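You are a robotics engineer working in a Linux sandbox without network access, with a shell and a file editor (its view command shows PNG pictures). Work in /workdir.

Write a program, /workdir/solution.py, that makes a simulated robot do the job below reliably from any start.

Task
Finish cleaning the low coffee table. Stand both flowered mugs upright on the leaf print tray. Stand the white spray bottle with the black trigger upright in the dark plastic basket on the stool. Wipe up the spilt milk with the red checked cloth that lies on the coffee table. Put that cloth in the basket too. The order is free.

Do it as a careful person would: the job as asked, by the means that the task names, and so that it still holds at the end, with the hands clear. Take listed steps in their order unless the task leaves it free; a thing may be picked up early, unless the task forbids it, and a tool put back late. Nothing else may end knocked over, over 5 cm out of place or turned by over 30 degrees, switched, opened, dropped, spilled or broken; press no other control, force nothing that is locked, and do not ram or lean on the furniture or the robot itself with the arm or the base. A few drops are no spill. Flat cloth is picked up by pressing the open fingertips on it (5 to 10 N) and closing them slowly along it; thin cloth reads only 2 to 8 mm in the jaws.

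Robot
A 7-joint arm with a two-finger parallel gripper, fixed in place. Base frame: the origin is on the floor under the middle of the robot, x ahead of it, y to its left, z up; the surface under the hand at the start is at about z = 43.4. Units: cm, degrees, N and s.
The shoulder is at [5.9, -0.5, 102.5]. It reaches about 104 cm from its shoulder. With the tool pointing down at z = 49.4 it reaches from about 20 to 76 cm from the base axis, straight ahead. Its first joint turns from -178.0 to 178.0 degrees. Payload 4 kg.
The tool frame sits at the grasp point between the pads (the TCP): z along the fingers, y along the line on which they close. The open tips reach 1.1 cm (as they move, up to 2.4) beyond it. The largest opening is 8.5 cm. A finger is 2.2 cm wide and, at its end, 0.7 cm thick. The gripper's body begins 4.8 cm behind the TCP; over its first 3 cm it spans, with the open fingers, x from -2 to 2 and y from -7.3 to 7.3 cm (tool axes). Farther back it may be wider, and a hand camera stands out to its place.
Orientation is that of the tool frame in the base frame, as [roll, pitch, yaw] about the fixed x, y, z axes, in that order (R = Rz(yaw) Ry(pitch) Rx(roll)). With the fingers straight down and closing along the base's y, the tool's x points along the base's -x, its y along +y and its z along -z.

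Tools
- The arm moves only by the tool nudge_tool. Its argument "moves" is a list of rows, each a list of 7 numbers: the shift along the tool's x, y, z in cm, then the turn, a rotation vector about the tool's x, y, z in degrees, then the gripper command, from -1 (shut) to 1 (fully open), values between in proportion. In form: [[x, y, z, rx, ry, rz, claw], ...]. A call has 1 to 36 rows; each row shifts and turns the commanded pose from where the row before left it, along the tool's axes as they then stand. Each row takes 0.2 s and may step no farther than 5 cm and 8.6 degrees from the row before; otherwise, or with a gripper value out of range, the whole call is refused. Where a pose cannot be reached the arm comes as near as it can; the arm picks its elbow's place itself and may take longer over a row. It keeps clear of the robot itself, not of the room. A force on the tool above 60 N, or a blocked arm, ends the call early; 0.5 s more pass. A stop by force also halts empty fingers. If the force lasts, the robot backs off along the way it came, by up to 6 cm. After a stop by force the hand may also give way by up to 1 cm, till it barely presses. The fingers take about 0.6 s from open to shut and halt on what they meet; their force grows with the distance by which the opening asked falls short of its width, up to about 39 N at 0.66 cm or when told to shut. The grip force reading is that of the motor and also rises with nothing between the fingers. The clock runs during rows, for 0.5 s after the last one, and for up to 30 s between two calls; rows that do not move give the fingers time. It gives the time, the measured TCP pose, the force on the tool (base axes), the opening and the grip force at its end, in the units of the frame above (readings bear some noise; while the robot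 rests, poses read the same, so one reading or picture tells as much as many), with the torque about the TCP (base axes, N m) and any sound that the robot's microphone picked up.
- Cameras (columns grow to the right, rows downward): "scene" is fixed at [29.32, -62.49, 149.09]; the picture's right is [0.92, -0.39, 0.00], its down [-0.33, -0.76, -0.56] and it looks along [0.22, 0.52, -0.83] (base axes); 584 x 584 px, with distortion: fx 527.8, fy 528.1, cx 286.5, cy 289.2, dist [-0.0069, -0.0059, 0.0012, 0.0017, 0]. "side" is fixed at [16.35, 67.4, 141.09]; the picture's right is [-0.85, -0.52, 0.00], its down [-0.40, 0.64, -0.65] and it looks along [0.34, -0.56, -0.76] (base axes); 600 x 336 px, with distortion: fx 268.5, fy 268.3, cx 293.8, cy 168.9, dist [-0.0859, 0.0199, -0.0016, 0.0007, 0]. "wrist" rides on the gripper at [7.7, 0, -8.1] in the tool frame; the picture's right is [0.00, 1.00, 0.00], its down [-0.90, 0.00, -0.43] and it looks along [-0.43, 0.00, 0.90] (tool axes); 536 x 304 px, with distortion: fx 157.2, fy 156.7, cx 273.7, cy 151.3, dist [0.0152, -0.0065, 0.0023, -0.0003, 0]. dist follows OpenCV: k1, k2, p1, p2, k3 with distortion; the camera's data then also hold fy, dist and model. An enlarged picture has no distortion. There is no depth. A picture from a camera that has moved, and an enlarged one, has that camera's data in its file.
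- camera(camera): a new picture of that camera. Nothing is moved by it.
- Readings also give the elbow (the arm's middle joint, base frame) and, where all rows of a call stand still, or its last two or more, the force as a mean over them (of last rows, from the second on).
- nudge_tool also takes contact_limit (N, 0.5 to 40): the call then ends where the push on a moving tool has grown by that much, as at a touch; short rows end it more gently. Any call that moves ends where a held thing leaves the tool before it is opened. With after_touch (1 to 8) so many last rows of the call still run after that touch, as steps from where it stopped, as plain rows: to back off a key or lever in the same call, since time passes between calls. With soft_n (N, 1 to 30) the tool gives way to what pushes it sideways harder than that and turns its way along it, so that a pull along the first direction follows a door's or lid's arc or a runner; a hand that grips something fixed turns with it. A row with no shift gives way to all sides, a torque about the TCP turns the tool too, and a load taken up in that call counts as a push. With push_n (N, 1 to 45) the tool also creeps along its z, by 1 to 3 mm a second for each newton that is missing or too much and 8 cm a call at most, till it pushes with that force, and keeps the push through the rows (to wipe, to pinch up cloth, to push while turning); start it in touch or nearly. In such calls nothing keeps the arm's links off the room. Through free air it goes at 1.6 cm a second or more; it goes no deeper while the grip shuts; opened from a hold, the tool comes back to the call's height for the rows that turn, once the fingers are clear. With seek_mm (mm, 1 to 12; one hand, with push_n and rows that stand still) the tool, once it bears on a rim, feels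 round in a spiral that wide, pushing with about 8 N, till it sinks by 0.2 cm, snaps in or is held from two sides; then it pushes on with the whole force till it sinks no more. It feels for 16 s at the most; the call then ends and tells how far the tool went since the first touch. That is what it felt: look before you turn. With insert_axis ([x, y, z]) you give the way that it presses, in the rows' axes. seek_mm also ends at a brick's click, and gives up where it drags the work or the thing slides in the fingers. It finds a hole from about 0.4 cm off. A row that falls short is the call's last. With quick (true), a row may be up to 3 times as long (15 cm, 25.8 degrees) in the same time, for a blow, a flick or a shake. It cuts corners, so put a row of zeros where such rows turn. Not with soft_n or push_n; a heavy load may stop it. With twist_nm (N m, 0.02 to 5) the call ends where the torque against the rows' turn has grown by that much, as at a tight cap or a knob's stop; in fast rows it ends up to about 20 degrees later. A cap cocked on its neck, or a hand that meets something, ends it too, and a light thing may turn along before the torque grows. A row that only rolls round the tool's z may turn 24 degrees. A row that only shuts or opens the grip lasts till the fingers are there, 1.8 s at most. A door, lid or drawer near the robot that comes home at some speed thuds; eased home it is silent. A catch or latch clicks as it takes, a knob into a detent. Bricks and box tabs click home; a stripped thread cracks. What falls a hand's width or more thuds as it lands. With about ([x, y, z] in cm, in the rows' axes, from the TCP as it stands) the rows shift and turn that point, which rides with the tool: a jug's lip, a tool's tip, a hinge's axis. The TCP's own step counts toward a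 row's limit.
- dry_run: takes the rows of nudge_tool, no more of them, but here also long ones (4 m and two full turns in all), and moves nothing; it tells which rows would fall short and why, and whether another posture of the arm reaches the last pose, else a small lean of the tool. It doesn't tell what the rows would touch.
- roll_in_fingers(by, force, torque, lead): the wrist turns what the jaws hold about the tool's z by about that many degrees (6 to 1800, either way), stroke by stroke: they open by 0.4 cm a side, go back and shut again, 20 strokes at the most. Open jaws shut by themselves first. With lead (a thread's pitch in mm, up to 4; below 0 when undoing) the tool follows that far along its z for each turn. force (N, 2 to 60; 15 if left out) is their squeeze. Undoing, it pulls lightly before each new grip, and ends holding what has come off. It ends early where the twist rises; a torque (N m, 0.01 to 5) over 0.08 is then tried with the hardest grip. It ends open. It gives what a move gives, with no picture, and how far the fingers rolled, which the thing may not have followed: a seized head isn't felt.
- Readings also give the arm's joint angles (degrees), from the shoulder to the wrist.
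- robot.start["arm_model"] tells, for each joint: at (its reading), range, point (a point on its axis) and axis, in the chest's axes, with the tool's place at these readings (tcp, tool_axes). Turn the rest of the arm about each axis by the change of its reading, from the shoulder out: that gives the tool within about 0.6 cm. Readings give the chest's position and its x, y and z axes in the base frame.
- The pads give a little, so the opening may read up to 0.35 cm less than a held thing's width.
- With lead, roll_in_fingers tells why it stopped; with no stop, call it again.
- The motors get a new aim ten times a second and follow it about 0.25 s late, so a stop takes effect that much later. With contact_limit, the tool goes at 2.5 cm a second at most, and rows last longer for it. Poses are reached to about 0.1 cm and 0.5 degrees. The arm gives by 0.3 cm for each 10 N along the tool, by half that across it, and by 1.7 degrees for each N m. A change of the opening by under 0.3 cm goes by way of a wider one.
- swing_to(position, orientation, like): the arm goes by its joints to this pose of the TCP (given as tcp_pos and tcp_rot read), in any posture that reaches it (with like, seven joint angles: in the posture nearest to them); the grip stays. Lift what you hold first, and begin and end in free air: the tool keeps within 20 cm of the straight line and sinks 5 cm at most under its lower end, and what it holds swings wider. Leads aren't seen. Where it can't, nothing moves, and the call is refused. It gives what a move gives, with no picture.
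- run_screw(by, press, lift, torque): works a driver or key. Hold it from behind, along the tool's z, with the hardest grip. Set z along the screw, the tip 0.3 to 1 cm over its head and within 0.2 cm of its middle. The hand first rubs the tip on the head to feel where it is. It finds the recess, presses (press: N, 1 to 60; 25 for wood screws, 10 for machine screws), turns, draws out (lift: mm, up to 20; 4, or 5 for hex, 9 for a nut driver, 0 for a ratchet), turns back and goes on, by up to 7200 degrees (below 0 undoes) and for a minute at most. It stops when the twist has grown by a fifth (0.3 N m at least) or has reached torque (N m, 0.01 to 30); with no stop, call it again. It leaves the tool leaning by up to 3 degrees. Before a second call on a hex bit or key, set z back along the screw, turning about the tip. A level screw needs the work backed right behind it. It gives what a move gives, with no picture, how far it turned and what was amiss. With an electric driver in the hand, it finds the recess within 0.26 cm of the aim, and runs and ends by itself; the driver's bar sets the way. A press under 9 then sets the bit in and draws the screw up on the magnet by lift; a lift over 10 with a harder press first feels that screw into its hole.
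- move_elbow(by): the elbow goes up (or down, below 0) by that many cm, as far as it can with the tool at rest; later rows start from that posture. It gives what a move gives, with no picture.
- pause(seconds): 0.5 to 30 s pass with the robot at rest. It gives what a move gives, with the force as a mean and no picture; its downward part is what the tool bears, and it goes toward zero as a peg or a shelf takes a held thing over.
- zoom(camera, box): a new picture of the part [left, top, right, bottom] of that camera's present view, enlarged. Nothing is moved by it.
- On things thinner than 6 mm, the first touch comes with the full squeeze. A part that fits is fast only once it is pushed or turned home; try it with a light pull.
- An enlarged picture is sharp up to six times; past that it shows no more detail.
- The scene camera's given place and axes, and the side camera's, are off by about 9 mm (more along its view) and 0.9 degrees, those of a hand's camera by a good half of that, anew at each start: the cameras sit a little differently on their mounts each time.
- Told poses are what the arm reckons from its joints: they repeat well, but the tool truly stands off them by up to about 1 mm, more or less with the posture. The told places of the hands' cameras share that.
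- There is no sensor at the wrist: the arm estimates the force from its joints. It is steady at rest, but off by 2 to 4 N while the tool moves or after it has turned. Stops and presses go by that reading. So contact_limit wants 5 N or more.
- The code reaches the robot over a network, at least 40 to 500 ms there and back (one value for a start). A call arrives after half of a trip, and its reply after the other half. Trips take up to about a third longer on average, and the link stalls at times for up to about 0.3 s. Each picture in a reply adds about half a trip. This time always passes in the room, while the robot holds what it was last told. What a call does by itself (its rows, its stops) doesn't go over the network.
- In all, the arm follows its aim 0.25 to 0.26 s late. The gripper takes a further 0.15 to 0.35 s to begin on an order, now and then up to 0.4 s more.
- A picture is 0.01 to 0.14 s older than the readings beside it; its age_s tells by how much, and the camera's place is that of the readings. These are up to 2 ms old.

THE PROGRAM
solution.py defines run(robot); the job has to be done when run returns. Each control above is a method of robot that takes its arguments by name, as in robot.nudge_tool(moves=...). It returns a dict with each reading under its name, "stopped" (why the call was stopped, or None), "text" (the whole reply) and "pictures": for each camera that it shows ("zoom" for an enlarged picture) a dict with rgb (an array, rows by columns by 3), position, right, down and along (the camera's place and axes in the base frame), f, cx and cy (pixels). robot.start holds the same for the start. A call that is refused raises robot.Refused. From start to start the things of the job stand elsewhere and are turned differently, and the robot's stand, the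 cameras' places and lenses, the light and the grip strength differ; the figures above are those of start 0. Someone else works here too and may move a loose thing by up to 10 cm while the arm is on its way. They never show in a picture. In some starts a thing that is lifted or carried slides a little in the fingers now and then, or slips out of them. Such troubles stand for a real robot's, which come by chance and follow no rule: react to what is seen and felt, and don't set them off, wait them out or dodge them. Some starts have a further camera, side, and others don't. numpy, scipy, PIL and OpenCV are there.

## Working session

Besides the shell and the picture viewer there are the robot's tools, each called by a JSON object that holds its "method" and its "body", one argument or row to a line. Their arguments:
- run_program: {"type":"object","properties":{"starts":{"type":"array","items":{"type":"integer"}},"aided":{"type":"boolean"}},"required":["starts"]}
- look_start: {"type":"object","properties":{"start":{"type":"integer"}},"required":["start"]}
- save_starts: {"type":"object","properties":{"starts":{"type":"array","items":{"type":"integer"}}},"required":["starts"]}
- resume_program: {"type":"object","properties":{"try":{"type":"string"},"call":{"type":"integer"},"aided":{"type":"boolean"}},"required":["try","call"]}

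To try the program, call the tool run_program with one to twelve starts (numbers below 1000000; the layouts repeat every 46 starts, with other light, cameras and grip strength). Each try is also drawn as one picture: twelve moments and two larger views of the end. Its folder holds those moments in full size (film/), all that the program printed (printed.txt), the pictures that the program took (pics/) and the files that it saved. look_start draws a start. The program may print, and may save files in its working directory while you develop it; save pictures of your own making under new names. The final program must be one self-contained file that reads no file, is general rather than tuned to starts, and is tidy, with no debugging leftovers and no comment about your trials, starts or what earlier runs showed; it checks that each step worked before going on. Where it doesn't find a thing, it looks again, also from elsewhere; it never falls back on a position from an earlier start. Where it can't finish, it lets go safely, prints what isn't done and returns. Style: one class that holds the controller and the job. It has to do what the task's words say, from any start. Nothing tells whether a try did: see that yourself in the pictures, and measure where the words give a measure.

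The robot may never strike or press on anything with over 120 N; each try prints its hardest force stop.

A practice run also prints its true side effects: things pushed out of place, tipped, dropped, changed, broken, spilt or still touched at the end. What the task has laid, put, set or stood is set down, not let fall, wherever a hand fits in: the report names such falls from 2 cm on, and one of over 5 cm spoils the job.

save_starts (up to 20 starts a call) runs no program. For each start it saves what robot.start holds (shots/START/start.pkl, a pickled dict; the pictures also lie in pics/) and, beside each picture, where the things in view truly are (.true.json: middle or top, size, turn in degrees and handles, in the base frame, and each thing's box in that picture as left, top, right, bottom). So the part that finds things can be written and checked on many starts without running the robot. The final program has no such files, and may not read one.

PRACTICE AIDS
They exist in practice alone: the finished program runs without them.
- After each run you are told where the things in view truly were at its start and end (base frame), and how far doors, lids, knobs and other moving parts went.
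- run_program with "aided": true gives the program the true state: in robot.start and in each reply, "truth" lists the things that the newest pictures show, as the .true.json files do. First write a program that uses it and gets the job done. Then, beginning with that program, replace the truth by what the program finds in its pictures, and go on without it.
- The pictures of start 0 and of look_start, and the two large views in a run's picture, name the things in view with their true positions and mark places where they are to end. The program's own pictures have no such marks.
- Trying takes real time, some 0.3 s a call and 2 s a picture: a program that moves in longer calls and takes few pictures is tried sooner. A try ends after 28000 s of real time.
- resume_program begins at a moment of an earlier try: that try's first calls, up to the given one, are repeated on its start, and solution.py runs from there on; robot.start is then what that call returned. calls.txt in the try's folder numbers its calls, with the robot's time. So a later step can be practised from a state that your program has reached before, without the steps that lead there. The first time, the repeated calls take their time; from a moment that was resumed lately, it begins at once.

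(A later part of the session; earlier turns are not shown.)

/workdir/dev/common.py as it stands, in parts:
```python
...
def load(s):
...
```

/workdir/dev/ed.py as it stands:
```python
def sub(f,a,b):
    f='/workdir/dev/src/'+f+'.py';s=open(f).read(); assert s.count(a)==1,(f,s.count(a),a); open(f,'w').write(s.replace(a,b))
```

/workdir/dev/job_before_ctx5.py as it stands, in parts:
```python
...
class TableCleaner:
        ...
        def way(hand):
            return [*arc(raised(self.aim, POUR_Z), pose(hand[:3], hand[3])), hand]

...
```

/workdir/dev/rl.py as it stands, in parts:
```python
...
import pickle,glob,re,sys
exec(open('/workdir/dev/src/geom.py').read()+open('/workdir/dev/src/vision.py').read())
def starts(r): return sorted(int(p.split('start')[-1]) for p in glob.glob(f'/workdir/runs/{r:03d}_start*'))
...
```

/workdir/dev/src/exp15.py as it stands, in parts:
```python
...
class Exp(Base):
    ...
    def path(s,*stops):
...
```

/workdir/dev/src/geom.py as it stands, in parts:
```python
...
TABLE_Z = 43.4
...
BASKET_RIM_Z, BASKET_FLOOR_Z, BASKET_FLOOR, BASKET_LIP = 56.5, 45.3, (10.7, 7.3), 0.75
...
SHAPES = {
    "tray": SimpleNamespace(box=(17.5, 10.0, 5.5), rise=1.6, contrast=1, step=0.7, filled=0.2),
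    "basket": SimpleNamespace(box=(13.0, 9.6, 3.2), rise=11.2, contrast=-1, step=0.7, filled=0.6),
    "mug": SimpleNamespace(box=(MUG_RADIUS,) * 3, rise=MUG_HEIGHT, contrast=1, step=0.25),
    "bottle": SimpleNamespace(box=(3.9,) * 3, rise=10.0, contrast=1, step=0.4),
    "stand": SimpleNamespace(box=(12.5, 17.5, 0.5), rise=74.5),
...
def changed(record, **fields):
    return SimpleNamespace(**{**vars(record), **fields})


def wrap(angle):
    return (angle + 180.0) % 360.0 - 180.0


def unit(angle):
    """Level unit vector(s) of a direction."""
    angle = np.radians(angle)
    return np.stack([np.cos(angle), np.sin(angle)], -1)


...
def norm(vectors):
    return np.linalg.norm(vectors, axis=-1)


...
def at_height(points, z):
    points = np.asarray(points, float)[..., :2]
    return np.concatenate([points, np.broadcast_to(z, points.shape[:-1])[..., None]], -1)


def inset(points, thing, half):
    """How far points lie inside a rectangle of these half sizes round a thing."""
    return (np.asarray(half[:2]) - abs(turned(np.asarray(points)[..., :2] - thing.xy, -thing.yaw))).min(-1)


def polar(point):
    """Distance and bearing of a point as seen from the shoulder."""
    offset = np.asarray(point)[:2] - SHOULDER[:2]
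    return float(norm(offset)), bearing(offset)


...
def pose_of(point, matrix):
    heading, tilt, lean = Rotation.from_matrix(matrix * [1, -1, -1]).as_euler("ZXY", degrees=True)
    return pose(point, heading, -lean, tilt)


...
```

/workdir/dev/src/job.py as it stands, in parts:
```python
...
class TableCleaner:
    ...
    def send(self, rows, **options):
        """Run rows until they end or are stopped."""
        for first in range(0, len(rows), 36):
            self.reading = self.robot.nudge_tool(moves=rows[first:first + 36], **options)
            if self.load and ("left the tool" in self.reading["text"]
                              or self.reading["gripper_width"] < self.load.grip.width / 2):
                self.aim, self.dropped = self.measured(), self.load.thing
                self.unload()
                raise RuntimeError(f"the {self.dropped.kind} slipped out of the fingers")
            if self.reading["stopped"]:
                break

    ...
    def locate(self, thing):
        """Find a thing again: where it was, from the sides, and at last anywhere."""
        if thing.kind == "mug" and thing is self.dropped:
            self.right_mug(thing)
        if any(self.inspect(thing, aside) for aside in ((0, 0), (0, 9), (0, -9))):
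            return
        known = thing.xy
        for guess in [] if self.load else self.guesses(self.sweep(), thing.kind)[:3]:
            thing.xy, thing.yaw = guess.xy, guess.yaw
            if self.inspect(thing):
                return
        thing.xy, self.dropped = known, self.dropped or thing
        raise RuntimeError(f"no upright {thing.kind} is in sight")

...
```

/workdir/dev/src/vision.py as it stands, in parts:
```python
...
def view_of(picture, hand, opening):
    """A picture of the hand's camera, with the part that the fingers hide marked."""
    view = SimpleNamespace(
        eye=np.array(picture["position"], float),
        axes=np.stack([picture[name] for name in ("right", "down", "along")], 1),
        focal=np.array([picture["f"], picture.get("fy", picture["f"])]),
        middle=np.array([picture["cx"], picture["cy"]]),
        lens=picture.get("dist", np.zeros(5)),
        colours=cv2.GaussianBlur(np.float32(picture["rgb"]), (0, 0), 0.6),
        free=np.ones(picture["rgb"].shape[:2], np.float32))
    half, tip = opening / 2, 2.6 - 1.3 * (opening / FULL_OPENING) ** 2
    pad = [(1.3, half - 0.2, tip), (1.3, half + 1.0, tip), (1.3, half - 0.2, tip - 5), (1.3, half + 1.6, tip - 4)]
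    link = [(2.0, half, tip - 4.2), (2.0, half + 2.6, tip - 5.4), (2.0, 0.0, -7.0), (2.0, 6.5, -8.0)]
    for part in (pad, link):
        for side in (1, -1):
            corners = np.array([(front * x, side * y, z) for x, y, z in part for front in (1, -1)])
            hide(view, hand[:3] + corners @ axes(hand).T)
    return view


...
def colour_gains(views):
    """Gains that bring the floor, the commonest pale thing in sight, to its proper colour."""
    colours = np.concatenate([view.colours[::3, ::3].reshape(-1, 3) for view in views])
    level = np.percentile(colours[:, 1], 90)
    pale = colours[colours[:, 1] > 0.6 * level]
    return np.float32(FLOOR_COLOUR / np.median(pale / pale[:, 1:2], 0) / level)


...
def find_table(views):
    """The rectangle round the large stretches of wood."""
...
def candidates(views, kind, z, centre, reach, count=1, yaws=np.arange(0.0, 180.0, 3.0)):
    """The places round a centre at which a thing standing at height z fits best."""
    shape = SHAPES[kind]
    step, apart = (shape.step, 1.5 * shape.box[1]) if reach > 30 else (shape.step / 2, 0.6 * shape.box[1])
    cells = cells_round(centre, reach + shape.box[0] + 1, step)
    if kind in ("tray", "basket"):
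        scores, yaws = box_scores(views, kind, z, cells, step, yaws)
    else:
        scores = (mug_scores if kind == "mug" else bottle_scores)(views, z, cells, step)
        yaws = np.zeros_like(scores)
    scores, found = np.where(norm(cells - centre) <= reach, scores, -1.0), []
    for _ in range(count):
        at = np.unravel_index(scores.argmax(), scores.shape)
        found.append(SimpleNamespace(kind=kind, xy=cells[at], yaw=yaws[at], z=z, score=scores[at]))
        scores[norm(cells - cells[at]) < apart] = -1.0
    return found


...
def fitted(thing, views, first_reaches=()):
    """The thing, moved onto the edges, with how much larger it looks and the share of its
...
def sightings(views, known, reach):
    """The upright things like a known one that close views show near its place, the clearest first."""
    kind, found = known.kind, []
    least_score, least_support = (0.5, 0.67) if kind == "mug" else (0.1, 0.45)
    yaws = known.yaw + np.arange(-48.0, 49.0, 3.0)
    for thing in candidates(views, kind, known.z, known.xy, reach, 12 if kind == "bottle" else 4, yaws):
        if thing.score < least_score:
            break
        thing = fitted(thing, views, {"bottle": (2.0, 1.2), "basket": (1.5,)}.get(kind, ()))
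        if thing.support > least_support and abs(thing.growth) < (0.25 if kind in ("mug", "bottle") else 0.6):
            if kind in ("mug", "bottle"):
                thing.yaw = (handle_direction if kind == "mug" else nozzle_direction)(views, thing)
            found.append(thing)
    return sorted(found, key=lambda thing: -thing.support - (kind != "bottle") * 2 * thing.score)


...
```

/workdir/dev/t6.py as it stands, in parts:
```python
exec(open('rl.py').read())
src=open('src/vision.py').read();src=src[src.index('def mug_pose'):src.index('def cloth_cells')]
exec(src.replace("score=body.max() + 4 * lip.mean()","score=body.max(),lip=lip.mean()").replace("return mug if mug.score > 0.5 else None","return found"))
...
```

View /workdir/dev/a.png

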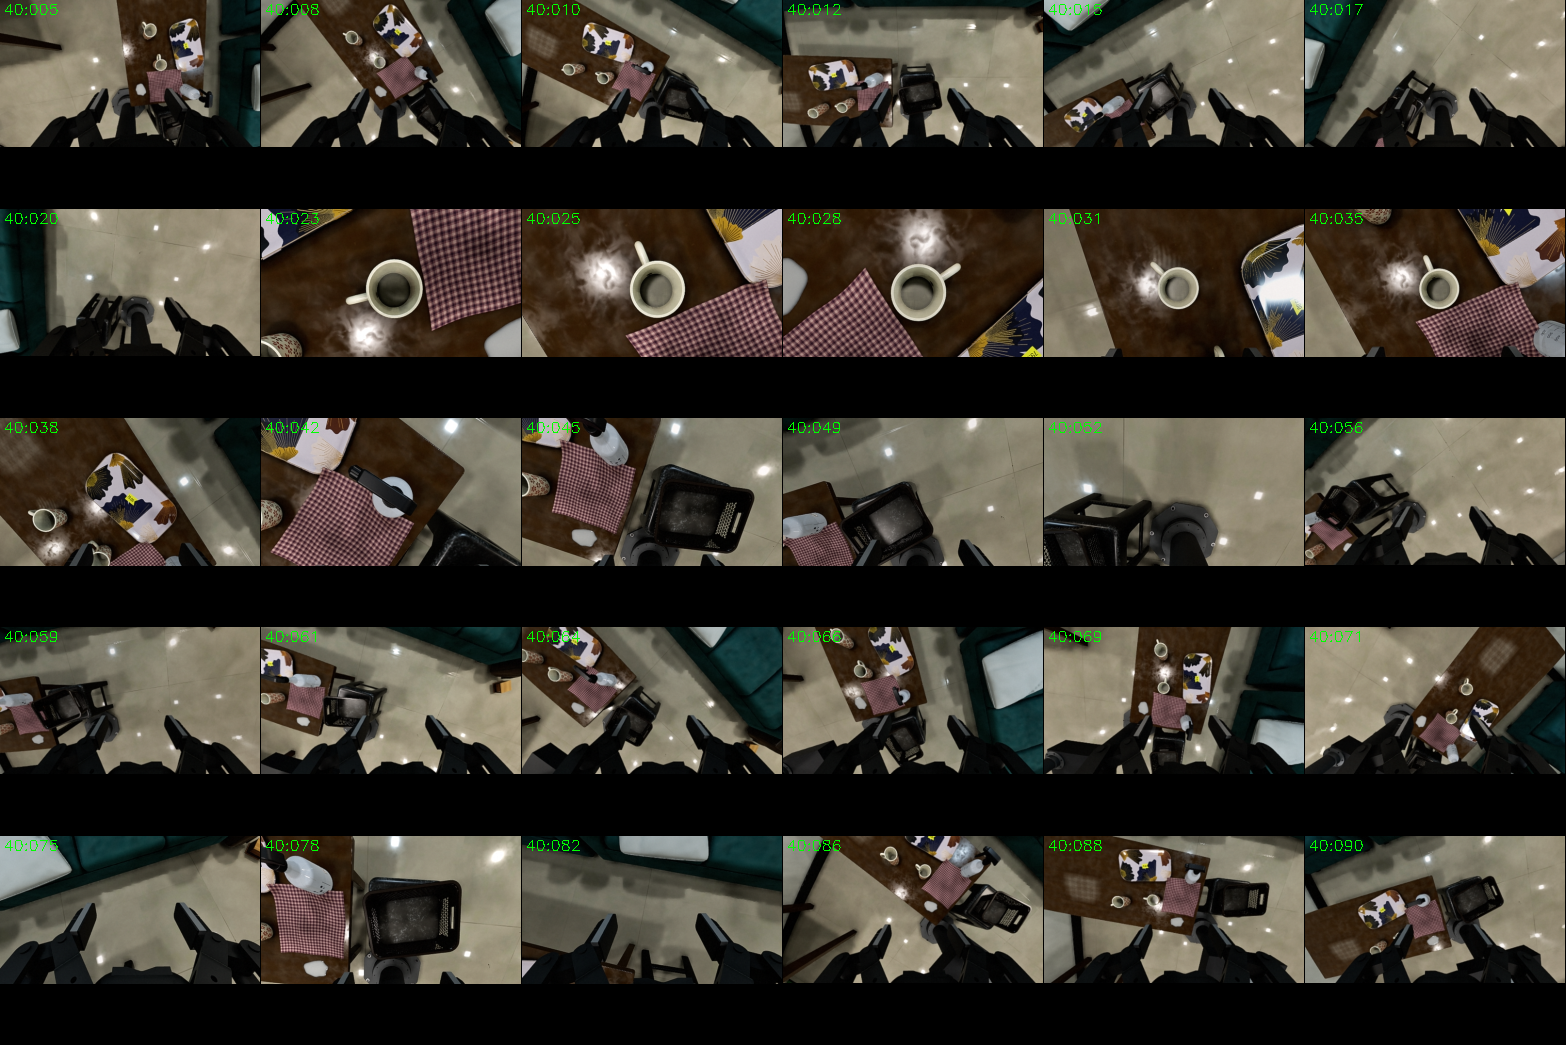

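View /workdir/dev/b.png

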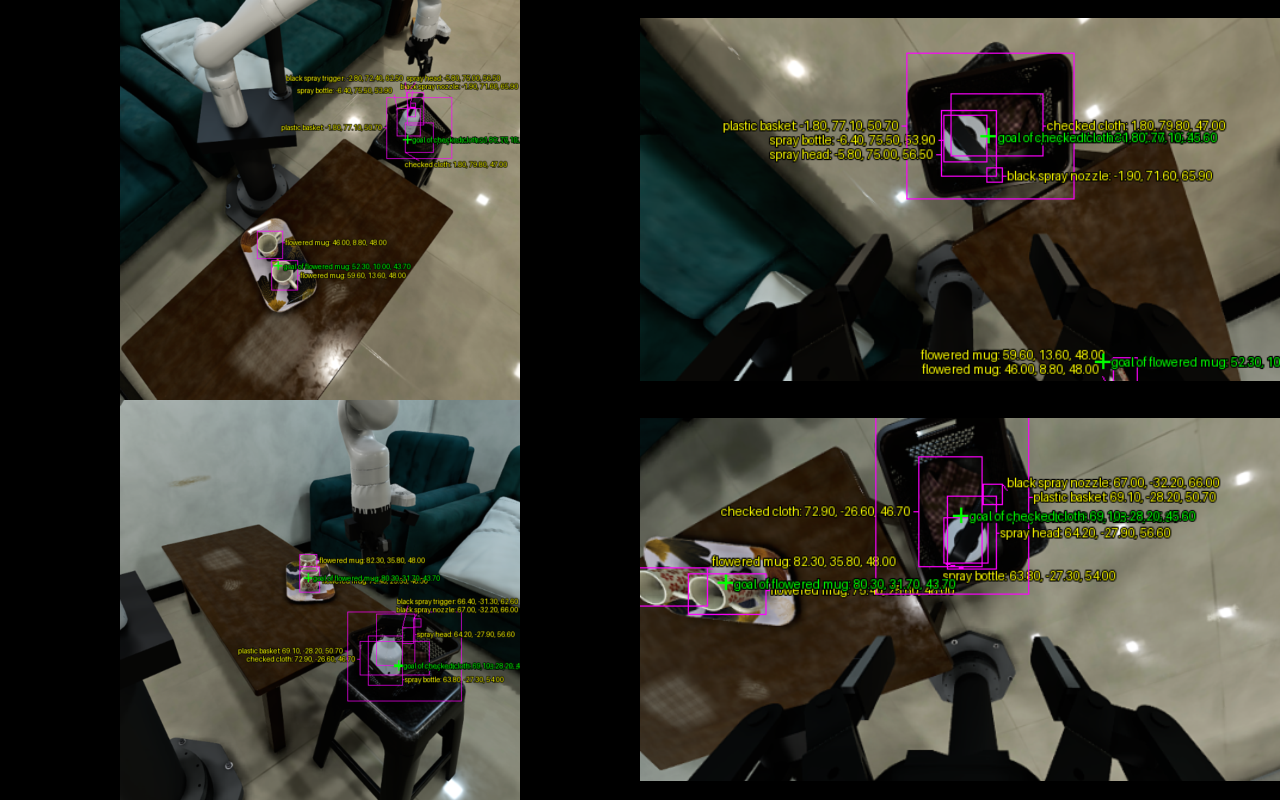

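```bash
cd /workdir/dev; cat > fl.py <<'E'
# views from the pics folder of any run
import glob,json,numpy as np,cv2,os
exec(open('src/geom.py').read()+open('src/vision.py').read())
def PV(j,opening=8.5):
    c=json.load(open(j));c['rgb']=cv2.imread(j[:-4]+'png')[...,::-1]
    a,dn,r,e=(np.array(c[k]) for k in('along','down','right','position'))
    x=-.43*a-.9*dn;z=.9*a-.43*dn;x/=norm(x);z/=norm(z);t=e-7.7*x+8.1*z
    v=view_of(c,pose_of(t,np.stack([x,np.cross(z,x),z],1)),opening);v.name=os.path.basename(j);v.rgb=c['rgb'];return v
def RV(r,s):
    return [PV(j) for j in sorted(glob.glob(f'../runs/{r}_start{s}/pics/*.json')) if 'wrist.json' in j or 'zoom.json' in j]
def balanced(V):
    g=colour_gains(V[2:9]);return [changed(v,colours=v.colours*g) for v in V]
E
cat > f1.py <<'E'
exec(open('fl.py').read())
V=balanced(RV('046',40))
print([v.name[:5] for v in V[:45]])
def show(c): print([(t.xy.round(1).tolist(),t.yaw,round(float(t.score),2)) for t in c])
i=0
while i<70:
    if all('wrist' in v.name for v in V[i:i+7]) and i>=2:
        print('sweep',V[i].name);show(candidates(V[i:i+7],'basket',BASKET_FLOOR_Z,np.array([30.,0]),90,6))
        show(candidates(V[i:i+7],'basket',BASKET_FLOOR_Z,np.array([41.6,-2.3]),2,1));i+=7
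    else:
        v=V[i]
        if 'zoom' in v.name and norm(v.eye[:2]-(41.6,-2.3))<25:
            c=candidates([v],'basket',BASKET_FLOOR_Z,np.array([41.6,-2.3]),14,2);print(v.name,v.eye.round(1));show(c)
            f=fitted(c[0],[v],(1.5,));print('  ',f.xy,f.yaw,f.support,f.growth)
        i+=1
E
python3 f1.py
```

```text
['000_w', '001_w', '005_w', '008_w', '010_w', '012_w', '015_w', '017_w', '020_w', '023_z', '025_z', '028_z', '031_z', '035_z', '038_z', '042_z', '045_z', '049_z', '052_z', '056_w', '059_w', '061_w', '064_w', '066_w', '069_w', '071_w', '075_z', '078_z', '082_z', '086_w', '088_w', '090_w', '093_w', '095_w', '097_w', '100_w', '104_z', '107_z', '111_z', '118_w', '120_w', '123_w', '125_w', '127_w', '129_w']
sweep 005_wrist.json
[([43.3, 13.3], np.float64(177.0), 0.34), ([46.8, -14.0], np.float64(6.0), 0.31), ([11.8, -32.2], np.float64(15.0), 0.27), ([29.3, -18.9], np.float64(30.0), 0.25), ([29.3, 16.8], np.float64(153.0), 0.24), ([8.3, -17.5], np.float64(117.0), 0.24)]
[([43.4, -1.6], np.float64(177.0), 0.19)]
045_zoom.json [43.3 13.3 90.1]
[([41.6, -2.6], np.float64(105.0), 0.59), ([42.6, 5.7], np.float64(93.0), 0.43)]
   [41.68313287 -2.49471144] 102.40247363335925 0.8636363636363636 0.05590696304661122
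049_zoom.json [ 46.8 -14.   90. ]
[([41.6, -3.0], np.float64(105.0), 0.58), ([43.0, -9.3], np.float64(102.0), 0.33)]
   [41.3892195 -2.6051172] 102.25506555194445 0.8043478260869565 0.046032880258832704
sweep 056_wrist.json
[([97.2, -30.8], np.float64(87.0), 0.35), ([44.0, 3.5], np.float64(12.0), 0.33), ([95.1, 16.8], np.float64(87.0), 0.29), ([88.8, 55.3], np.float64(87.0), 0.29), ([97.2, -45.5], np.float64(90.0), 0.28), ([102.8, 46.2], np.float64(9.0), 0.26)]
[([41.2, -2.6], np.float64(108.0), 0.18)]
078_zoom.json [44.   3.4 90. ]
[([42.0, -3.0], np.float64(102.0), 0.75), ([41.2, 3.0], np.float64(93.0), 0.48)]
   [41.50934486 -2.71338114] 102.2976980594148 0.8757763975155279 0.04121423925122858
sweep 086_wrist.json
[([91.6, -2.1], np.float64(87.0), 0.38), ([85.3, -46.2], np.float64(84.0), 0.35), ([102.1, 34.3], np.float64(36.0), 0.32), ([43.3, 7.0], np.float64(3.0), 0.31), ([83.2, -65.1], np.float64(87.0), 0.31), ([90.9, 12.6], np.float64(96.0), 0.31)]
[([42.0, -2.6], np.float64(102.0), 0.25)]
sweep 118_wrist.json
[([43.3, 13.3], np.float64(177.0), 0.35), ([46.1, -9.1], np.float64(3.0), 0.33), ([39.1, -23.1], np.float64(168.0), 0.29), ([11.8, -32.2], np.float64(15.0), 0.28), ([29.3, 16.8], np.float64(153.0), 0.25), ([8.3, -18.2], np.float64(111.0), 0.24)]
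[([42.3, -3.0], np.float64(102.0), 0.2)]
135_zoom.json [43.2 14.1 90. ]
[([43.0, -1.6], np.float64(96.0), 0.6), ([42.6, 6.1], np.float64(93.0), 0.41)]
   [42.2453896  -1.98749295] 96.97526437970035 0.3184713375796178 -0.03237741365292535
139_zoom.json [46.8 -9.  90. ]
[([41.6, -3.0], np.float64(102.0), 0.7), ([43.0, -8.6], np.float64(102.0), 0.34)]
   [41.4647949  -2.62970444] 102.2651782125288 0.8774193548387097 0.04447986985252048
142_zoom.json [ 39.7 -23.   90. ]
[([42.6, -4.8], np.float64(96.0), 0.4), ([43.4, -11.0], np.float64(99.0), 0.31)]
   [41.80047211 -4.16776916] 101.88033192541725 0.5777777777777777 0.00024158955757272525
sweep 145_wrist.json
[([97.2, -33.6], np.float64(93.0), 0.36), ([44.0, 3.5], np.float64(9.0), 0.33), ([88.8, 55.3], np.float64(87.0), 0.27), ([97.2, -48.3], np.float64(87.0), 0.26), ([37.7, -14.7], np.float64(159.0), 0.26), ([95.1, 16.8], np.float64(87.0), 0.26)]
[([41.2, -2.6], np.float64(108.0), 0.16)]
166_zoom.json [44.   3.5 90. ]
[([42.0, -3.0], np.float64(102.0), 0.75), ([41.6, 3.0], np.float64(93.0), 0.48)]
   [41.60260386 -2.61463699] 102.27471411203537 0.9006211180124224 0.04556772744787488
sweep 173_wrist.json
[([90.9, -2.8], np.float64(93.0), 0.37), ([85.3, -46.2], np.float64(84.0), 0.36), ([41.9, -2.8], np.float64(108.0), 0.31), ([83.9, -65.8], np.float64(87.0), 0.3), ([101.4, 34.3], np.float64(36.0), 0.29), ([90.9, 13.3], np.float64(96.0), 0.25)]
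[([42.0, -2.6], np.float64(102.0), 0.25)]
sweep 203_wrist.json
[([43.3, 13.3], np.float64(177.0), 0.34), ([46.8, -14.0], np.float64(6.0), 0.32), ([11.1, -32.9], np.float64(15.0), 0.27), ([32.8, -27.3], np.float64(6.0), 0.26), ([32.1, -11.9], np.float64(102.0), 0.24), ([29.3, 17.5], np.float64(153.0), 0.24)]
[([43.4, -1.6], np.float64(177.0), 0.18)]
```

{"method": "save_starts", "body": {
  "starts": [36,37,38,39,40,41,42,43,44,45]
}}

```text
shots/36: start.pkl, pics/000_scene.true.json, pics/000_wrist.true.json, pics/000_side.true.json
shots/37: start.pkl, pics/000_scene.true.json, pics/000_wrist.true.json, pics/000_side.true.json
shots/38: start.pkl, pics/000_scene.true.json, pics/000_wrist.true.json, pics/000_side.true.json
shots/39: start.pkl, pics/000_scene.true.json, pics/000_wrist.true.json, pics/000_side.true.json
shots/40: start.pkl, pics/000_scene.true.json, pics/000_wrist.true.json, pics/000_side.true.json
shots/41: start.pkl, pics/000_scene.true.json, pics/000_wrist.true.json, pics/000_side.true.json
shots/42: start.pkl, pics/000_scene.true.json, pics/000_wrist.true.json, pics/000_side.true.json
shots/43: start.pkl, pics/000_scene.true.json, pics/000_wrist.true.json, pics/000_side.true.json
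shots/44: start.pkl, pics/000_scene.true.json, pics/000_wrist.true.json, pics/000_side.true.json
shots/45: start.pkl, pics/000_scene.true.json, pics/000_wrist.true.json, pics/000_side.true.json
```

```bash
cd /workdir/dev; ls ../runs/046_start40 ../shots/40/pics; python3 - <<'E'
import json,glob
for s in (1,185,231,277):
    for f in glob.glob(f'../shots/{s}/pics/*scene*.true.json'):
        d=json.load(open(f)); d=d if isinstance(d,list) else d.get('things',d)
        print(s,[t for t in d if 'basket' in str(t.get('name'))][:1])
E
nproc
```

```text
../runs/046_start40:
calls.txt
film
film.png
pics
printed.txt
solution.py

../shots/40/pics:
000_scene.json
000_scene.png
000_scene.true.json
000_side.json
000_side.png
000_side.true.json
000_wrist.json
000_wrist.png
000_wrist.true.json
1 [{'name': 'plastic basket', 'top': [47.8, 50.1, 45.3], 'size': [14.6, 21.4], 'yaw': 92.0}]
185 [{'name': 'plastic basket', 'top': [47.8, 50.1, 45.3], 'size': [14.6, 21.4], 'yaw': 92.0}]
231 [{'name': 'plastic basket', 'top': [47.8, 50.1, 45.3], 'size': [14.6, 21.4], 'yaw': 92.0}]
277 [{'name': 'plastic basket', 'top': [47.8, 50.1, 45.3], 'size': [14.6, 21.4], 'yaw': 92.0}]
2
```

```bash
cd /workdir/dev; cat >> fl.py <<'E'
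def truth(s):
    out={}
    for f in glob.glob(f'../shots/{s%46}/pics/*.true.json'):
        d=json.load(open(f)); d=d if isinstance(d,list) else d.get('things',d)
        for t in d:
            p=np.array(t.get('top',t.get('middle')))[:2]
            if t['name']=='plastic basket': out['basket']=(p,t['yaw']+90)
            if t['name']=='leaf print tray': out['tray']=(p,t['yaw'])
            if t['name']=='spray bottle': out['bottle']=(p,t['yaw']+180)
            if t['name']=='flowered mug': out.setdefault('mugs',{})[tuple(p)]=p-1.95*unit(t['yaw'])
    out['mugs']=list(out['mugs'].values());return out
def all_runs(runs=('031','032','038','041','042','045','046')):
    for r in runs:
        for d in sorted(glob.glob(f'../runs/{r}_start*')): yield r,int(d.split('start')[1])
def first_sweep(r,s):
    J=[j for j in sorted(glob.glob(f'../runs/{r}_start{s}/pics/*.json')) if 'wrist.json' in j or 'zoom.json' in j]
    return balanced([PV(j) for j in J[:9]])[2:9]
E
cat > f2.py <<'E'
exec(open('fl.py').read())
print('basket polar',sorted(round(polar(truth(s)['basket'][0])[0]) for s in range(46)))
print('tray polar',sorted(round(polar(truth(s)['tray'][0])[0]) for s in range(46)))
for r,s in all_runs():
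    V=first_sweep(r,s);T=truth(s);line='';bad=False
    tb=find_table(V)
    for kind,z,c,R in(('basket',BASKET_FLOOR_Z,np.array([30.,0]),90),('tray',TABLE_Z,tb.xy,65),('bottle',TABLE_Z,tb.xy,65)):
        C=[t for t in candidates(V,kind,z,c,R,6) if (polar(t.xy)[0]>30 if kind=='basket' else inset(t.xy,tb,tb.half)>0)]
        k=int(np.argmin([norm(t.xy-T[kind][0]) for t in C]));t=C[k]
        d,y=norm(t.xy-T[kind][0]),abs(wrap(2*(t.yaw-T[kind][1])))/2*(kind!='bottle')
        line+=f' | {kind} r{polar(T[kind][0])[0]:.0f} #{k} d{d:.1f} y{y:.0f} s{t.score:.2f}/{max([0]+[o.score for o in C if o is not t]):.2f}'
        bad|=k>0 or d>3 or y>15 or t.score<0.36
    if bad: print(r,s,s%46,line,flush=True)
E
time python3 f2.py
```

```text
Traceback (most recent call last):
  File "/workdir/dev/f2.py", line 2, in <module>
    print('basket polar',sorted(round(polar(truth(s)['basket'][0])[0]) for s in range(46)))
                         ~~~~~~^^^^^^^^^^^^^^^^^^^^^^^^^^^^^^^^^^^^^^^^^^^^^^^^^^^^^^^^^^^
  File "/workdir/dev/f2.py", line 2, in <genexpr>
    print('basket polar',sorted(round(polar(truth(s)['basket'][0])[0]) for s in range(46)))
                                            ~~~~~^^^
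  File "<string>", line 18, in truth
IndexError: too many indices for array: array is 0-dimensional, but 1 were indexed

real	0m0.424s
user	0m0.474s
sys	0m0.045s
```

```bash
cd /workdir/dev; sed -i "s/t.get('top',t.get('middle')))/t.get('top',t.get('middle',[0,0])))/" fl.py; time python3 f2.py
```

```text
basket polar [6, 6, 6, 6, 6, 6, 6, 6, 6, 6, 6, 6, 6, 6, 6, 6, 6, 6, 6, 6, 6, 6, 6, 6, 6, 6, 6, 6, 6, 6, 6, 6, 6, 6, 6, 6, 6, 6, 6, 6, 6, 6, 6, 6, 6, 6]
tray polar [6, 6, 6, 6, 34, 40, 43, 45, 46, 47, 49, 50, 51, 53, 54, 60, 61, 70, 72, 74, 74, 74, 75, 75, 76, 76, 77, 77, 77, 77, 78, 79, 79, 80, 80, 80, 80, 80, 80, 81, 81, 81, 81, 81, 84, 84]
031 1 1  | basket r6 #3 d35.0 y43 s0.24/0.57 | tray r6 #3 d34.7 y84 s0.16/0.74 | bottle r6 #0 d32.6 y0 s0.96/0.55
031 14 14  | basket r6 #2 d35.0 y8 s0.26/0.47 | tray r61 #0 d0.7 y1 s0.58/0.30 | bottle r6 #4 d34.5 y0 s0.19/0.84
031 28 28  | basket r6 #1 d35.6 y23 s0.28/0.44 | tray r6 #3 d75.1 y70 s0.18/0.64 | bottle r6 #4 d35.3 y0 s0.14/0.77
031 50 4  | basket r6 #4 d32.5 y42 s0.28/0.69 | tray r54 #0 d0.4 y2 s0.76/0.36 | bottle r6 #3 d30.3 y0 s0.23/0.96
031 58 12  | basket r6 #2 d31.8 y15 s0.26/0.49 | tray r81 #0 d0.9 y1 s0.65/0.26 | bottle r6 #5 d41.6 y0 s0.11/0.89
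031 61 15  | basket r6 #2 d32.1 y47 s0.25/0.53 | tray r53 #0 d0.3 y2 s0.66/0.35 | bottle r6 #3 d37.8 y0 s0.22/0.95
031 62 16  | basket r6 #2 d61.6 y85 s0.21/0.48 | tray r76 #0 d0.5 y2 s0.64/0.29 | bottle r6 #2 d39.4 y0 s0.22/0.84
031 63 17  | basket r6 #2 d36.6 y87 s0.29/0.68 | tray r49 #0 d1.0 y3 s0.54/0.33 | bottle r6 #5 d29.3 y0 s0.20/0.96
031 64 18  | basket r6 #1 d69.2 y22 s0.27/0.41 | tray r80 #0 d0.7 y0 s0.69/0.29 | bottle r6 #2 d43.3 y0 s0.22/0.86
031 68 22  | basket r6 #1 d31.2 y24 s0.22/0.45 | tray r81 #0 d1.2 y2 s0.60/0.32 | bottle r6 #5 d45.9 y0 s0.15/0.94
031 78 32  | basket r6 #1 d31.0 y88 s0.27/0.47 | tray r80 #0 d0.2 y1 s0.67/0.26 | bottle r6 #5 d73.7 y0 s0.18/0.89
031 9 9  | basket r6 #1 d34.1 y2 s0.29/0.49 | tray r74 #0 d1.0 y2 s0.55/0.29 | bottle r6 #2 d38.9 y0 s0.24/0.90
032 51 5  | basket r6 #3 d37.2 y0 s0.28/0.62 | tray r6 #5 d34.7 y89 s0.15/0.63 | bottle r6 #0 d38.6 y0 s0.93/0.30
032 59 13  | basket r6 #2 d31.0 y82 s0.27/0.48 | tray r74 #0 d0.3 y1 s0.45/0.28 | bottle r6 #1 d42.6 y0 s0.22/0.84
032 65 19  | basket r6 #2 d35.6 y38 s0.29/0.65 | tray r50 #0 d0.6 y1 s0.55/0.27 | bottle r6 #4 d36.6 y0 s0.19/0.94
032 67 21  | basket r6 #2 d66.6 y2 s0.23/0.63 | tray r77 #0 d0.4 y1 s0.65/0.30 | bottle r6 #4 d34.8 y0 s0.18/0.81
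032 71 25  | basket r6 #1 d31.9 y70 s0.28/0.49 | tray r81 #0 d1.2 y0 s0.65/0.27 | bottle r6 #5 d76.8 y0 s0.15/0.88
032 72 26  | basket r6 #2 d33.5 y34 s0.28/0.43 | tray r77 #0 d0.3 y2 s0.70/0.27 | bottle r6 #0 d65.2 y0 s0.68/0.25
032 73 27  | basket r6 #1 d31.0 y84 s0.27/0.46 | tray r78 #0 d0.5 y1 s0.57/0.31 | bottle r6 #1 d43.0 y0 s0.22/0.90
032 75 29  | basket r6 #2 d35.4 y8 s0.30/0.59 | tray r51 #0 d1.0 y1 s0.57/0.31 | bottle r6 #2 d38.0 y0 s0.25/0.96
032 76 30  | basket r6 #1 d31.0 y82 s0.27/0.57 | tray r70 #0 d0.8 y1 s0.64/0.30 | bottle r6 #2 d39.5 y0 s0.22/0.77
032 79 33  | basket r6 #1 d32.9 y79 s0.27/0.47 | tray r77 #0 d0.2 y3 s0.61/0.31 | bottle r6 #2 d37.8 y0 s0.23/0.84
032 80 34  | basket r6 #3 d34.2 y50 s0.25/0.47 | tray r34 #0 d0.9 y3 s0.64/0.26 | bottle r6 #4 d33.4 y0 s0.29/0.96
032 81 35  | basket r6 #2 d31.0 y9 s0.28/0.51 | tray r75 #0 d0.7 y0 s0.60/0.32 | bottle r6 #1 d39.0 y0 s0.25/0.87
038 201 17  | basket r6 #2 d37.2 y84 s0.27/0.66 | tray r49 #0 d0.4 y0 s0.51/0.33 | bottle r6 #0 d33.9 y0 s0.96/0.47
038 206 22  | basket r6 #1 d73.2 y75 s0.21/0.48 | tray r81 #0 d0.9 y2 s0.54/0.30 | bottle r6 #4 d45.5 y0 s0.12/0.86
038 211 27  | basket r6 #1 d31.0 y90 s0.28/0.46 | tray r78 #0 d0.8 y1 s0.58/0.30 | bottle r6 #1 d42.3 y0 s0.21/0.90
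038 214 30  | basket r6 #1 d31.9 y88 s0.26/0.55 | tray r70 #0 d0.5 y1 s0.60/0.24 | bottle r6 #2 d40.5 y0 s0.24/0.73
038 219 35  | basket r6 #1 d31.7 y3 s0.29/0.51 | tray r75 #0 d0.6 y0 s0.61/0.31 | bottle r6 #1 d39.0 y0 s0.23/0.84
038 241 11  | basket r6 #3 d53.3 y6 s0.26/0.62 | tray r46 #0 d0.6 y1 s0.68/0.38 | bottle r6 #3 d37.4 y0 s0.25/0.95
038 252 22  | basket r6 #2 d40.7 y75 s0.20/0.46 | tray r81 #0 d0.5 y1 s0.58/0.32 | bottle r6 #5 d79.6 y0 s0.12/0.91
038 258 28  | basket r6 #2 d31.0 y64 s0.27/0.44 | tray r6 #5 d36.6 y89 s0.17/0.66 | bottle r6 #3 d35.1 y0 s0.17/0.80
038 291 15  | basket r6 #3 d32.1 y47 s0.23/0.51 | tray r53 #0 d0.6 y2 s0.67/0.34 | bottle r6 #5 d36.6 y0 s0.20/0.94
038 309 33  | basket r6 #1 d31.0 y17 s0.28/0.48 | tray r77 #0 d0.3 y3 s0.61/0.30 | bottle r6 #2 d38.2 y0 s0.27/0.85
038 67 21  | basket r6 #2 d66.6 y2 s0.23/0.64 | tray r77 #0 d0.3 y1 s0.65/0.30 | bottle r6 #4 d34.5 y0 s0.19/0.81
038 76 30  | basket r6 #2 d31.0 y82 s0.27/0.57 | tray r70 #0 d0.8 y1 s0.63/0.29 | bottle r6 #2 d39.6 y0 s0.22/0.77
041 100 8  | basket r6 #2 d31.7 y76 s0.26/0.49 | tray r80 #0 d0.6 y1 s0.68/0.29 | bottle r6 #4 d43.0 y0 s0.20/0.81
041 101 9  | basket r6 #3 d31.4 y79 s0.27/0.51 | tray r74 #0 d0.5 y2 s0.63/0.33 | bottle r6 #3 d38.6 y0 s0.25/0.91
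041 102 10  | basket r6 #2 d31.9 y1 s0.27/0.55 | tray r80 #0 d0.4 y1 s0.65/0.35 | bottle r6 #3 d39.0 y0 s0.25/0.83
041 103 11  | basket r6 #3 d53.1 y6 s0.23/0.62 | tray r46 #0 d0.4 y1 s0.68/0.37 | bottle r6 #4 d36.4 y0 s0.23/0.96
041 104 12  | basket r6 #2 d31.6 y3 s0.26/0.49 | tray r81 #0 d0.8 y1 s0.72/0.26 | bottle r6 #1 d81.5 y0 s0.29/0.91
041 105 13  | basket r6 #2 d31.0 y82 s0.24/0.48 | tray r74 #0 d0.6 y1 s0.43/0.27 | bottle r6 #1 d42.5 y0 s0.22/0.82
041 106 14  | basket r6 #1 d35.4 y5 s0.25/0.49 | tray r61 #0 d0.8 y2 s0.54/0.31 | bottle r6 #4 d34.5 y0 s0.19/0.82
041 107 15  | basket r6 #4 d32.3 y50 s0.25/0.52 | tray r53 #0 d1.1 y2 s0.68/0.35 | bottle r6 #3 d36.8 y0 s0.22/0.95
041 96 4  | basket r6 #4 d33.5 y39 s0.28/0.70 | tray r54 #0 d0.4 y2 s0.75/0.37 | bottle r6 #4 d29.5 y0 s0.19/0.96
041 97 5  | basket r6 #3 d35.2 y48 s0.26/0.63 | tray r6 #4 d28.4 y34 s0.17/0.63 | bottle r6 #4 d35.5 y0 s0.22/0.95
041 98 6  | basket r6 #1 d32.1 y79 s0.29/0.48 | tray r72 #0 d0.7 y1 s0.56/0.31 | bottle r6 #5 d34.7 y0 s0.19/0.73
041 99 7  | basket r6 #2 d61.1 y9 s0.23/0.66 | tray r76 #0 d1.0 y1 s0.64/0.24 | bottle r6 #4 d35.2 y0 s0.20/0.82
042 108 16  | basket r6 #1 d31.9 y83 s0.25/0.46 | tray r76 #0 d0.4 y1 s0.62/0.28 | bottle r6 #5 d39.5 y0 s0.10/0.79
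042 109 17  | basket r6 #2 d31.7 y48 s0.29/0.67 | tray r49 #0 d0.3 y0 s0.52/0.34 | bottle r6 #5 d29.6 y0 s0.18/0.96
042 110 18  | basket r6 #2 d33.5 y68 s0.24/0.38 | tray r80 #0 d0.5 y3 s0.68/0.31 | bottle r6 #5 d42.6 y0 s0.13/0.92
042 111 19  | basket r6 #2 d33.2 y22 s0.31/0.68 | tray r50 #0 d0.1 y1 s0.57/0.27 | bottle r6 #2 d34.9 y0 s0.18/0.95
042 113 21  | basket r6 #3 d35.4 y73 s0.24/0.62 | tray r77 #0 d0.5 y1 s0.69/0.31 | bottle r6 #4 d35.7 y0 s0.16/0.82
042 114 22  | basket r6 #2 d71.8 y3 s0.19/0.46 | tray r81 #0 d1.4 y1 s0.59/0.29 | bottle r6 #5 d45.9 y0 s0.12/0.91
042 117 25  | basket r6 #1 d32.7 y86 s0.27/0.49 | tray r81 #0 d0.9 y0 s0.72/0.25 | bottle r6 #4 d75.7 y0 s0.17/0.90
042 118 26  | basket r6 #1 d32.9 y37 s0.28/0.49 | tray r77 #0 d1.0 y2 s0.66/0.28 | bottle r6 #0 d65.3 y0 s0.71/0.28
042 119 27  | basket r6 #1 d31.7 y90 s0.26/0.45 | tray r78 #0 d0.7 y1 s0.52/0.26 | bottle r6 #1 d43.3 y0 s0.23/0.91
042 120 28  | basket r6 #2 d31.2 y67 s0.28/0.44 | tray r6 #0 d79.4 y1 s0.64/0.22 | bottle r6 #3 d35.2 y0 s0.16/0.77
042 121 29  | basket r6 #2 d35.2 y8 s0.30/0.59 | tray r51 #0 d1.0 y1 s0.55/0.31 | bottle r6 #2 d37.7 y0 s0.26/0.95
042 122 30  | basket r6 #1 d31.9 y88 s0.29/0.57 | tray r70 #0 d1.1 y1 s0.64/0.25 | bottle r6 #2 d39.7 y0 s0.26/0.73
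045 118 26  | basket r6 #1 d32.9 y37 s0.28/0.49 | tray r77 #0 d1.0 y2 s0.66/0.28 | bottle r6 #0 d65.3 y0 s0.71/0.28
045 123 31  | basket r6 #1 d32.1 y76 s0.29/0.51 | tray r43 #0 d0.1 y1 s0.62/0.29 | bottle r6 #3 d42.8 y0 s0.33/0.86
045 124 32  | basket r6 #2 d31.4 y70 s0.24/0.46 | tray r80 #0 d0.5 y1 s0.68/0.25 | bottle r6 #4 d74.0 y0 s0.17/0.88
045 125 33  | basket r6 #2 d31.4 y2 s0.28/0.48 | tray r77 #0 d1.0 y3 s0.64/0.33 | bottle r6 #2 d38.6 y0 s0.26/0.87
045 126 34  | basket r6 #2 d31.7 y7 s0.25/0.46 | tray r34 #0 d1.3 y3 s0.56/0.24 | bottle r6 #2 d33.2 y0 s0.39/0.82
045 127 35  | basket r6 #2 d31.2 y6 s0.29/0.52 | tray r75 #0 d0.3 y0 s0.59/0.31 | bottle r6 #1 d39.0 y0 s0.24/0.85
045 164 26  | basket r6 #3 d32.9 y1 s0.23/0.51 | tray r77 #0 d0.3 y1 s0.67/0.28 | bottle r6 #5 d64.1 y0 s0.10/0.72
045 210 26  | basket r6 #2 d33.8 y34 s0.27/0.42 | tray r77 #0 d0.6 y2 s0.66/0.27 | bottle r6 #4 d64.4 y0 s0.14/0.64
046 36 36  | basket r6 #2 d32.7 y78 s0.25/0.55 | tray r60 #0 d0.7 y0 s0.59/0.32 | bottle r6 #0 d37.9 y0 s0.96/0.31
046 37 37  | basket r6 #2 d34.1 y26 s0.32/0.53 | tray r47 #0 d0.7 y1 s0.63/0.32 | bottle r6 #3 d40.4 y0 s0.18/0.78
046 38 38  | basket r6 #3 d35.1 y14 s0.26/0.68 | tray r6 #2 d31.9 y48 s0.20/0.66 | bottle r6 #3 d33.4 y0 s0.28/0.96
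046 39 39  | basket r6 #2 d36.1 y52 s0.30/0.61 | tray r45 #0 d0.6 y2 s0.75/0.29 | bottle r6 #4 d31.0 y0 s0.33/0.95
046 40 40  | basket r6 #2 d34.3 y87 s0.27/0.34 | tray r79 #0 d0.5 y0 s0.72/0.28 | bottle r6 #3 d55.1 y0 s0.15/0.79
046 41 41  | basket r6 #2 d31.7 y89 s0.27/0.50 | tray r84 #0 d0.8 y3 s0.49/0.29 | bottle r6 #4 d39.5 y0 s0.16/0.92
046 42 42  | basket r6 #1 d31.2 y86 s0.25/0.46 | tray r81 #0 d0.2 y1 s0.61/0.27 | bottle r6 #2 d42.8 y0 s0.23/0.84
046 43 43  | basket r6 #1 d31.7 y84 s0.25/0.45 | tray r84 #0 d0.3 y2 s0.71/0.33 | bottle r6 #4 d43.9 y0 s0.09/0.93
046 44 44  | basket r6 #5 d32.9 y47 s0.28/0.54 | tray r40 #0 d0.9 y1 s0.60/0.26 | bottle r6 #5 d30.6 y0 s0.24/0.97
046 45 45  | basket r6 #1 d31.4 y23 s0.26/0.45 | tray r80 #0 d0.5 y1 s0.56/0.35 | bottle r6 #5 d70.4 y0 s0.16/0.90
real	2m27.254s
user	2m28.944s
sys	0m2.630s
```

```bash
cd /workdir/dev; python3 - <<'E'
exec(open('ed.py').read())
s=open('fl.py').read().replace("        for t in d:\n","        for t in d:\n            if 'top' not in t and 'middle' not in t: continue\n");open('fl.py','w').write(s)
sub('vision','z=z, score=scores[at]))','z=z, score=scores[at], support=0.0))')
sub('vision','''    """The upright things like a known one that close views show near its place, the clearest first."""''','''    """The upright things like a known one that close views show near its place, the clearest first.
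    One whose outline has never been borne out may be turned any way."""''')
sub('vision','''    yaws = known.yaw + np.arange(-48.0, 49.0, 3.0)
''','''    yaws = known.yaw + np.arange(-48.0, 49.0 if known.support else 132.0, 3.0)
''')
sub('job','thing.xy, thing.yaw = guess.xy, guess.yaw','thing.xy, thing.support = guess.xy, 0.0')
E
cat > f3.py <<'E'
exec(open('fl.py').read())
for k in('basket','tray','bottle'): print(k,sorted(round(polar(truth(s)[k][0])[0]) for s in range(46)))
rng=np.random.default_rng(0);E={'basket':[],'tray':[]}
for r,s in all_runs():
    J=[j for j in sorted(glob.glob(f'../runs/{r}_start{s}/pics/*.json')) if 'wrist.json' in j or 'zoom.json' in j]
    V=balanced([PV(j) for j in J[:22]]);T=truth(s)
    for kind,z in(('basket',BASKET_FLOOR_Z),('tray',TABLE_Z)):
        p=at_height(T[kind][0],z+SHAPES[kind].rise)
        W=[v for v in V[9:] if 'zoom' in v.name and v.eye[2]>87 and norm(v.eye[:2]-p[:2])<8]
        if not W: print(r,s,kind,'no view');continue
        f=sightings(W[:1],SimpleNamespace(kind=kind,xy=T[kind][0]+rng.normal(size=2)*4,yaw=rng.uniform(0,180),z=z,support=0.),14.)
        if not f: print(r,s,kind,'MISS',W[0].name);continue
        d,y=norm(f[0].xy-T[kind][0]),abs(wrap(2*(f[0].yaw-T[kind][1])))/2;E[kind].append((d,y))
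        if d>1 or y>3: print(r,s,kind,d,y)
for k in E: print(k,len(E[k]),np.max(E[k],0))
E
time python3 f3.py; grep -n "" ../runs/046_start41/calls.txt | awk '{print $2,$4}' | tr '\n' ';' | sed 's/nudge_tool/n/g;s/dry_run/d/g' | cut -c1-2500
```

```text
0.3 camera;8.6 swing_to;13.2 n;13.7 camera;16.6 n;17.1 camera;20.0 n;20.5 camera;23.3 n;23.9 camera;26.9 n;27.4 camera;30.2 n;30.6 camera;33.6 n;34.1 camera;40.5 n;41.0 zoom;45.0 n;45.5 zoom;49.5 n;50.0 zoom;50.8 d;54.3 n;54.8 zoom;55.6 d;58.0 n;58.5 zoom;60.0 d;62.6 n;63.1 zoom;64.7 d;67.6 n;68.2 zoom;69.9 d;72.9 n;73.3 zoom;74.6 d;77.7 n;78.1 zoom;78.9 d;81.9 n;82.4 zoom;83.5 d;86.4 n;86.9 zoom;88.7 d;91.7 n;92.1 zoom;96.2 n;100.1 n;102.0 n;105.8 n;106.3 d;110.3 n;110.8 zoom;111.5 d;114.7 n;115.2 zoom;116.2 d;119.4 n;125.2 n;131.3 n;134.7 n;137.3 n;137.9 d;140.3 n;140.8 zoom;141.7 d;143.4 n;143.9 zoom;144.9 d;149.4 n;149.9 zoom;150.9 d;153.5 n;153.9 zoom;154.7 d;157.2 n;157.7 zoom;158.6 d;161.4 n;162.9 n;163.5 zoom;167.9 n;170.9 n;173.0 n;176.3 n;176.8 d;181.3 n;181.8 zoom;186.4 n;192.3 n;194.6 n;197.2 n;197.8 d;200.7 n;201.1 zoom;202.2 d;204.2 n;204.7 zoom;205.5 d;207.5 n;208.0 zoom;208.9 d;211.7 n;212.2 zoom;214.7 n;216.5 n;217.1 d;219.8 n;220.3 zoom;221.2 d;223.9 n;224.4 zoom;226.9 n;228.4 n;229.0 d;231.8 n;232.2 zoom;233.3 d;236.0 n;236.5 zoom;237.5 d;240.9 n;242.5 n;242.9 zoom;246.9 n;250.4 n;252.3 n;255.4 n;255.9 d;259.3 n;259.7 zoom;260.5 d;264.3 n;264.8 zoom;265.7 d;269.6 n;274.1 n;280.4 n;283.0 n;285.6 n;286.1 d;289.0 n;289.4 zoom;290.4 d;292.5 n;293.1 zoom;294.0 d;296.1 n;296.6 zoom;297.4 d;301.4 n;301.9 zoom;302.7 d;308.0 n;308.6 zoom;310.7 n;318.1 swing_to;318.6 d;321.4 n;322.0 zoom;322.9 d;325.3 n;325.9 camera;328.5 n;332.7 n;342.1 n;343.4 d;347.9 n;349.7 n;352.7 n;356.7 n;364.9 n;373.0 n;375.2 n;375.7 d;380.9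 n;381.3 zoom;382.0 d;387.4 n;388.0 zoom;388.9 d;396.0 n;398.4 n;398.9 zoom;403.6 n;406.6 n;409.8 n;412.5 n;415.4 n;427.8 swing_to;428.4 d;430.3 n;430.8 zoom;431.8 zoom;432.6 d;434.1 n;434.6 zoom;435.5 d;437.3 n;437.8 zoom;438.7 d;443.1 n;443.6 zoom;444.7 d;446.7 n;447.2 zoom;448.1 d;450.3 n;450.7 zoom;451.6 d;453.6 n;454.1 zoom;455.1 d;457.1 n;457.6 zoom;458.5 d;460.8 n;461.5 zoom;Traceback (most recent call last):
  File "/workdir/dev/f3.py", line 2, in <module>
    for k in('basket','tray','bottle'): print(k,sorted(round(polar(truth(s)[k][0])[0]) for s in range(46)))
                                                ~~~~~~^^^^^^^^^^^^^^^^^^^^^^^^^^^^^^^^^^^^^^^^^^^^^^^^^^^^
  File "/workdir/dev/f3.py", line 2, in <genexpr>
    for k in('basket','tray','bottle'): print(k,sorted(round(polar(truth(s)[k][0])[0]) for s in range(46)))
                                                                   ~~~~~^^^
  File "<string>", line 24, in truth
KeyError: 'mugs'

real	0m0.395s
user	0m0.493s
sys	0m0.028s
```

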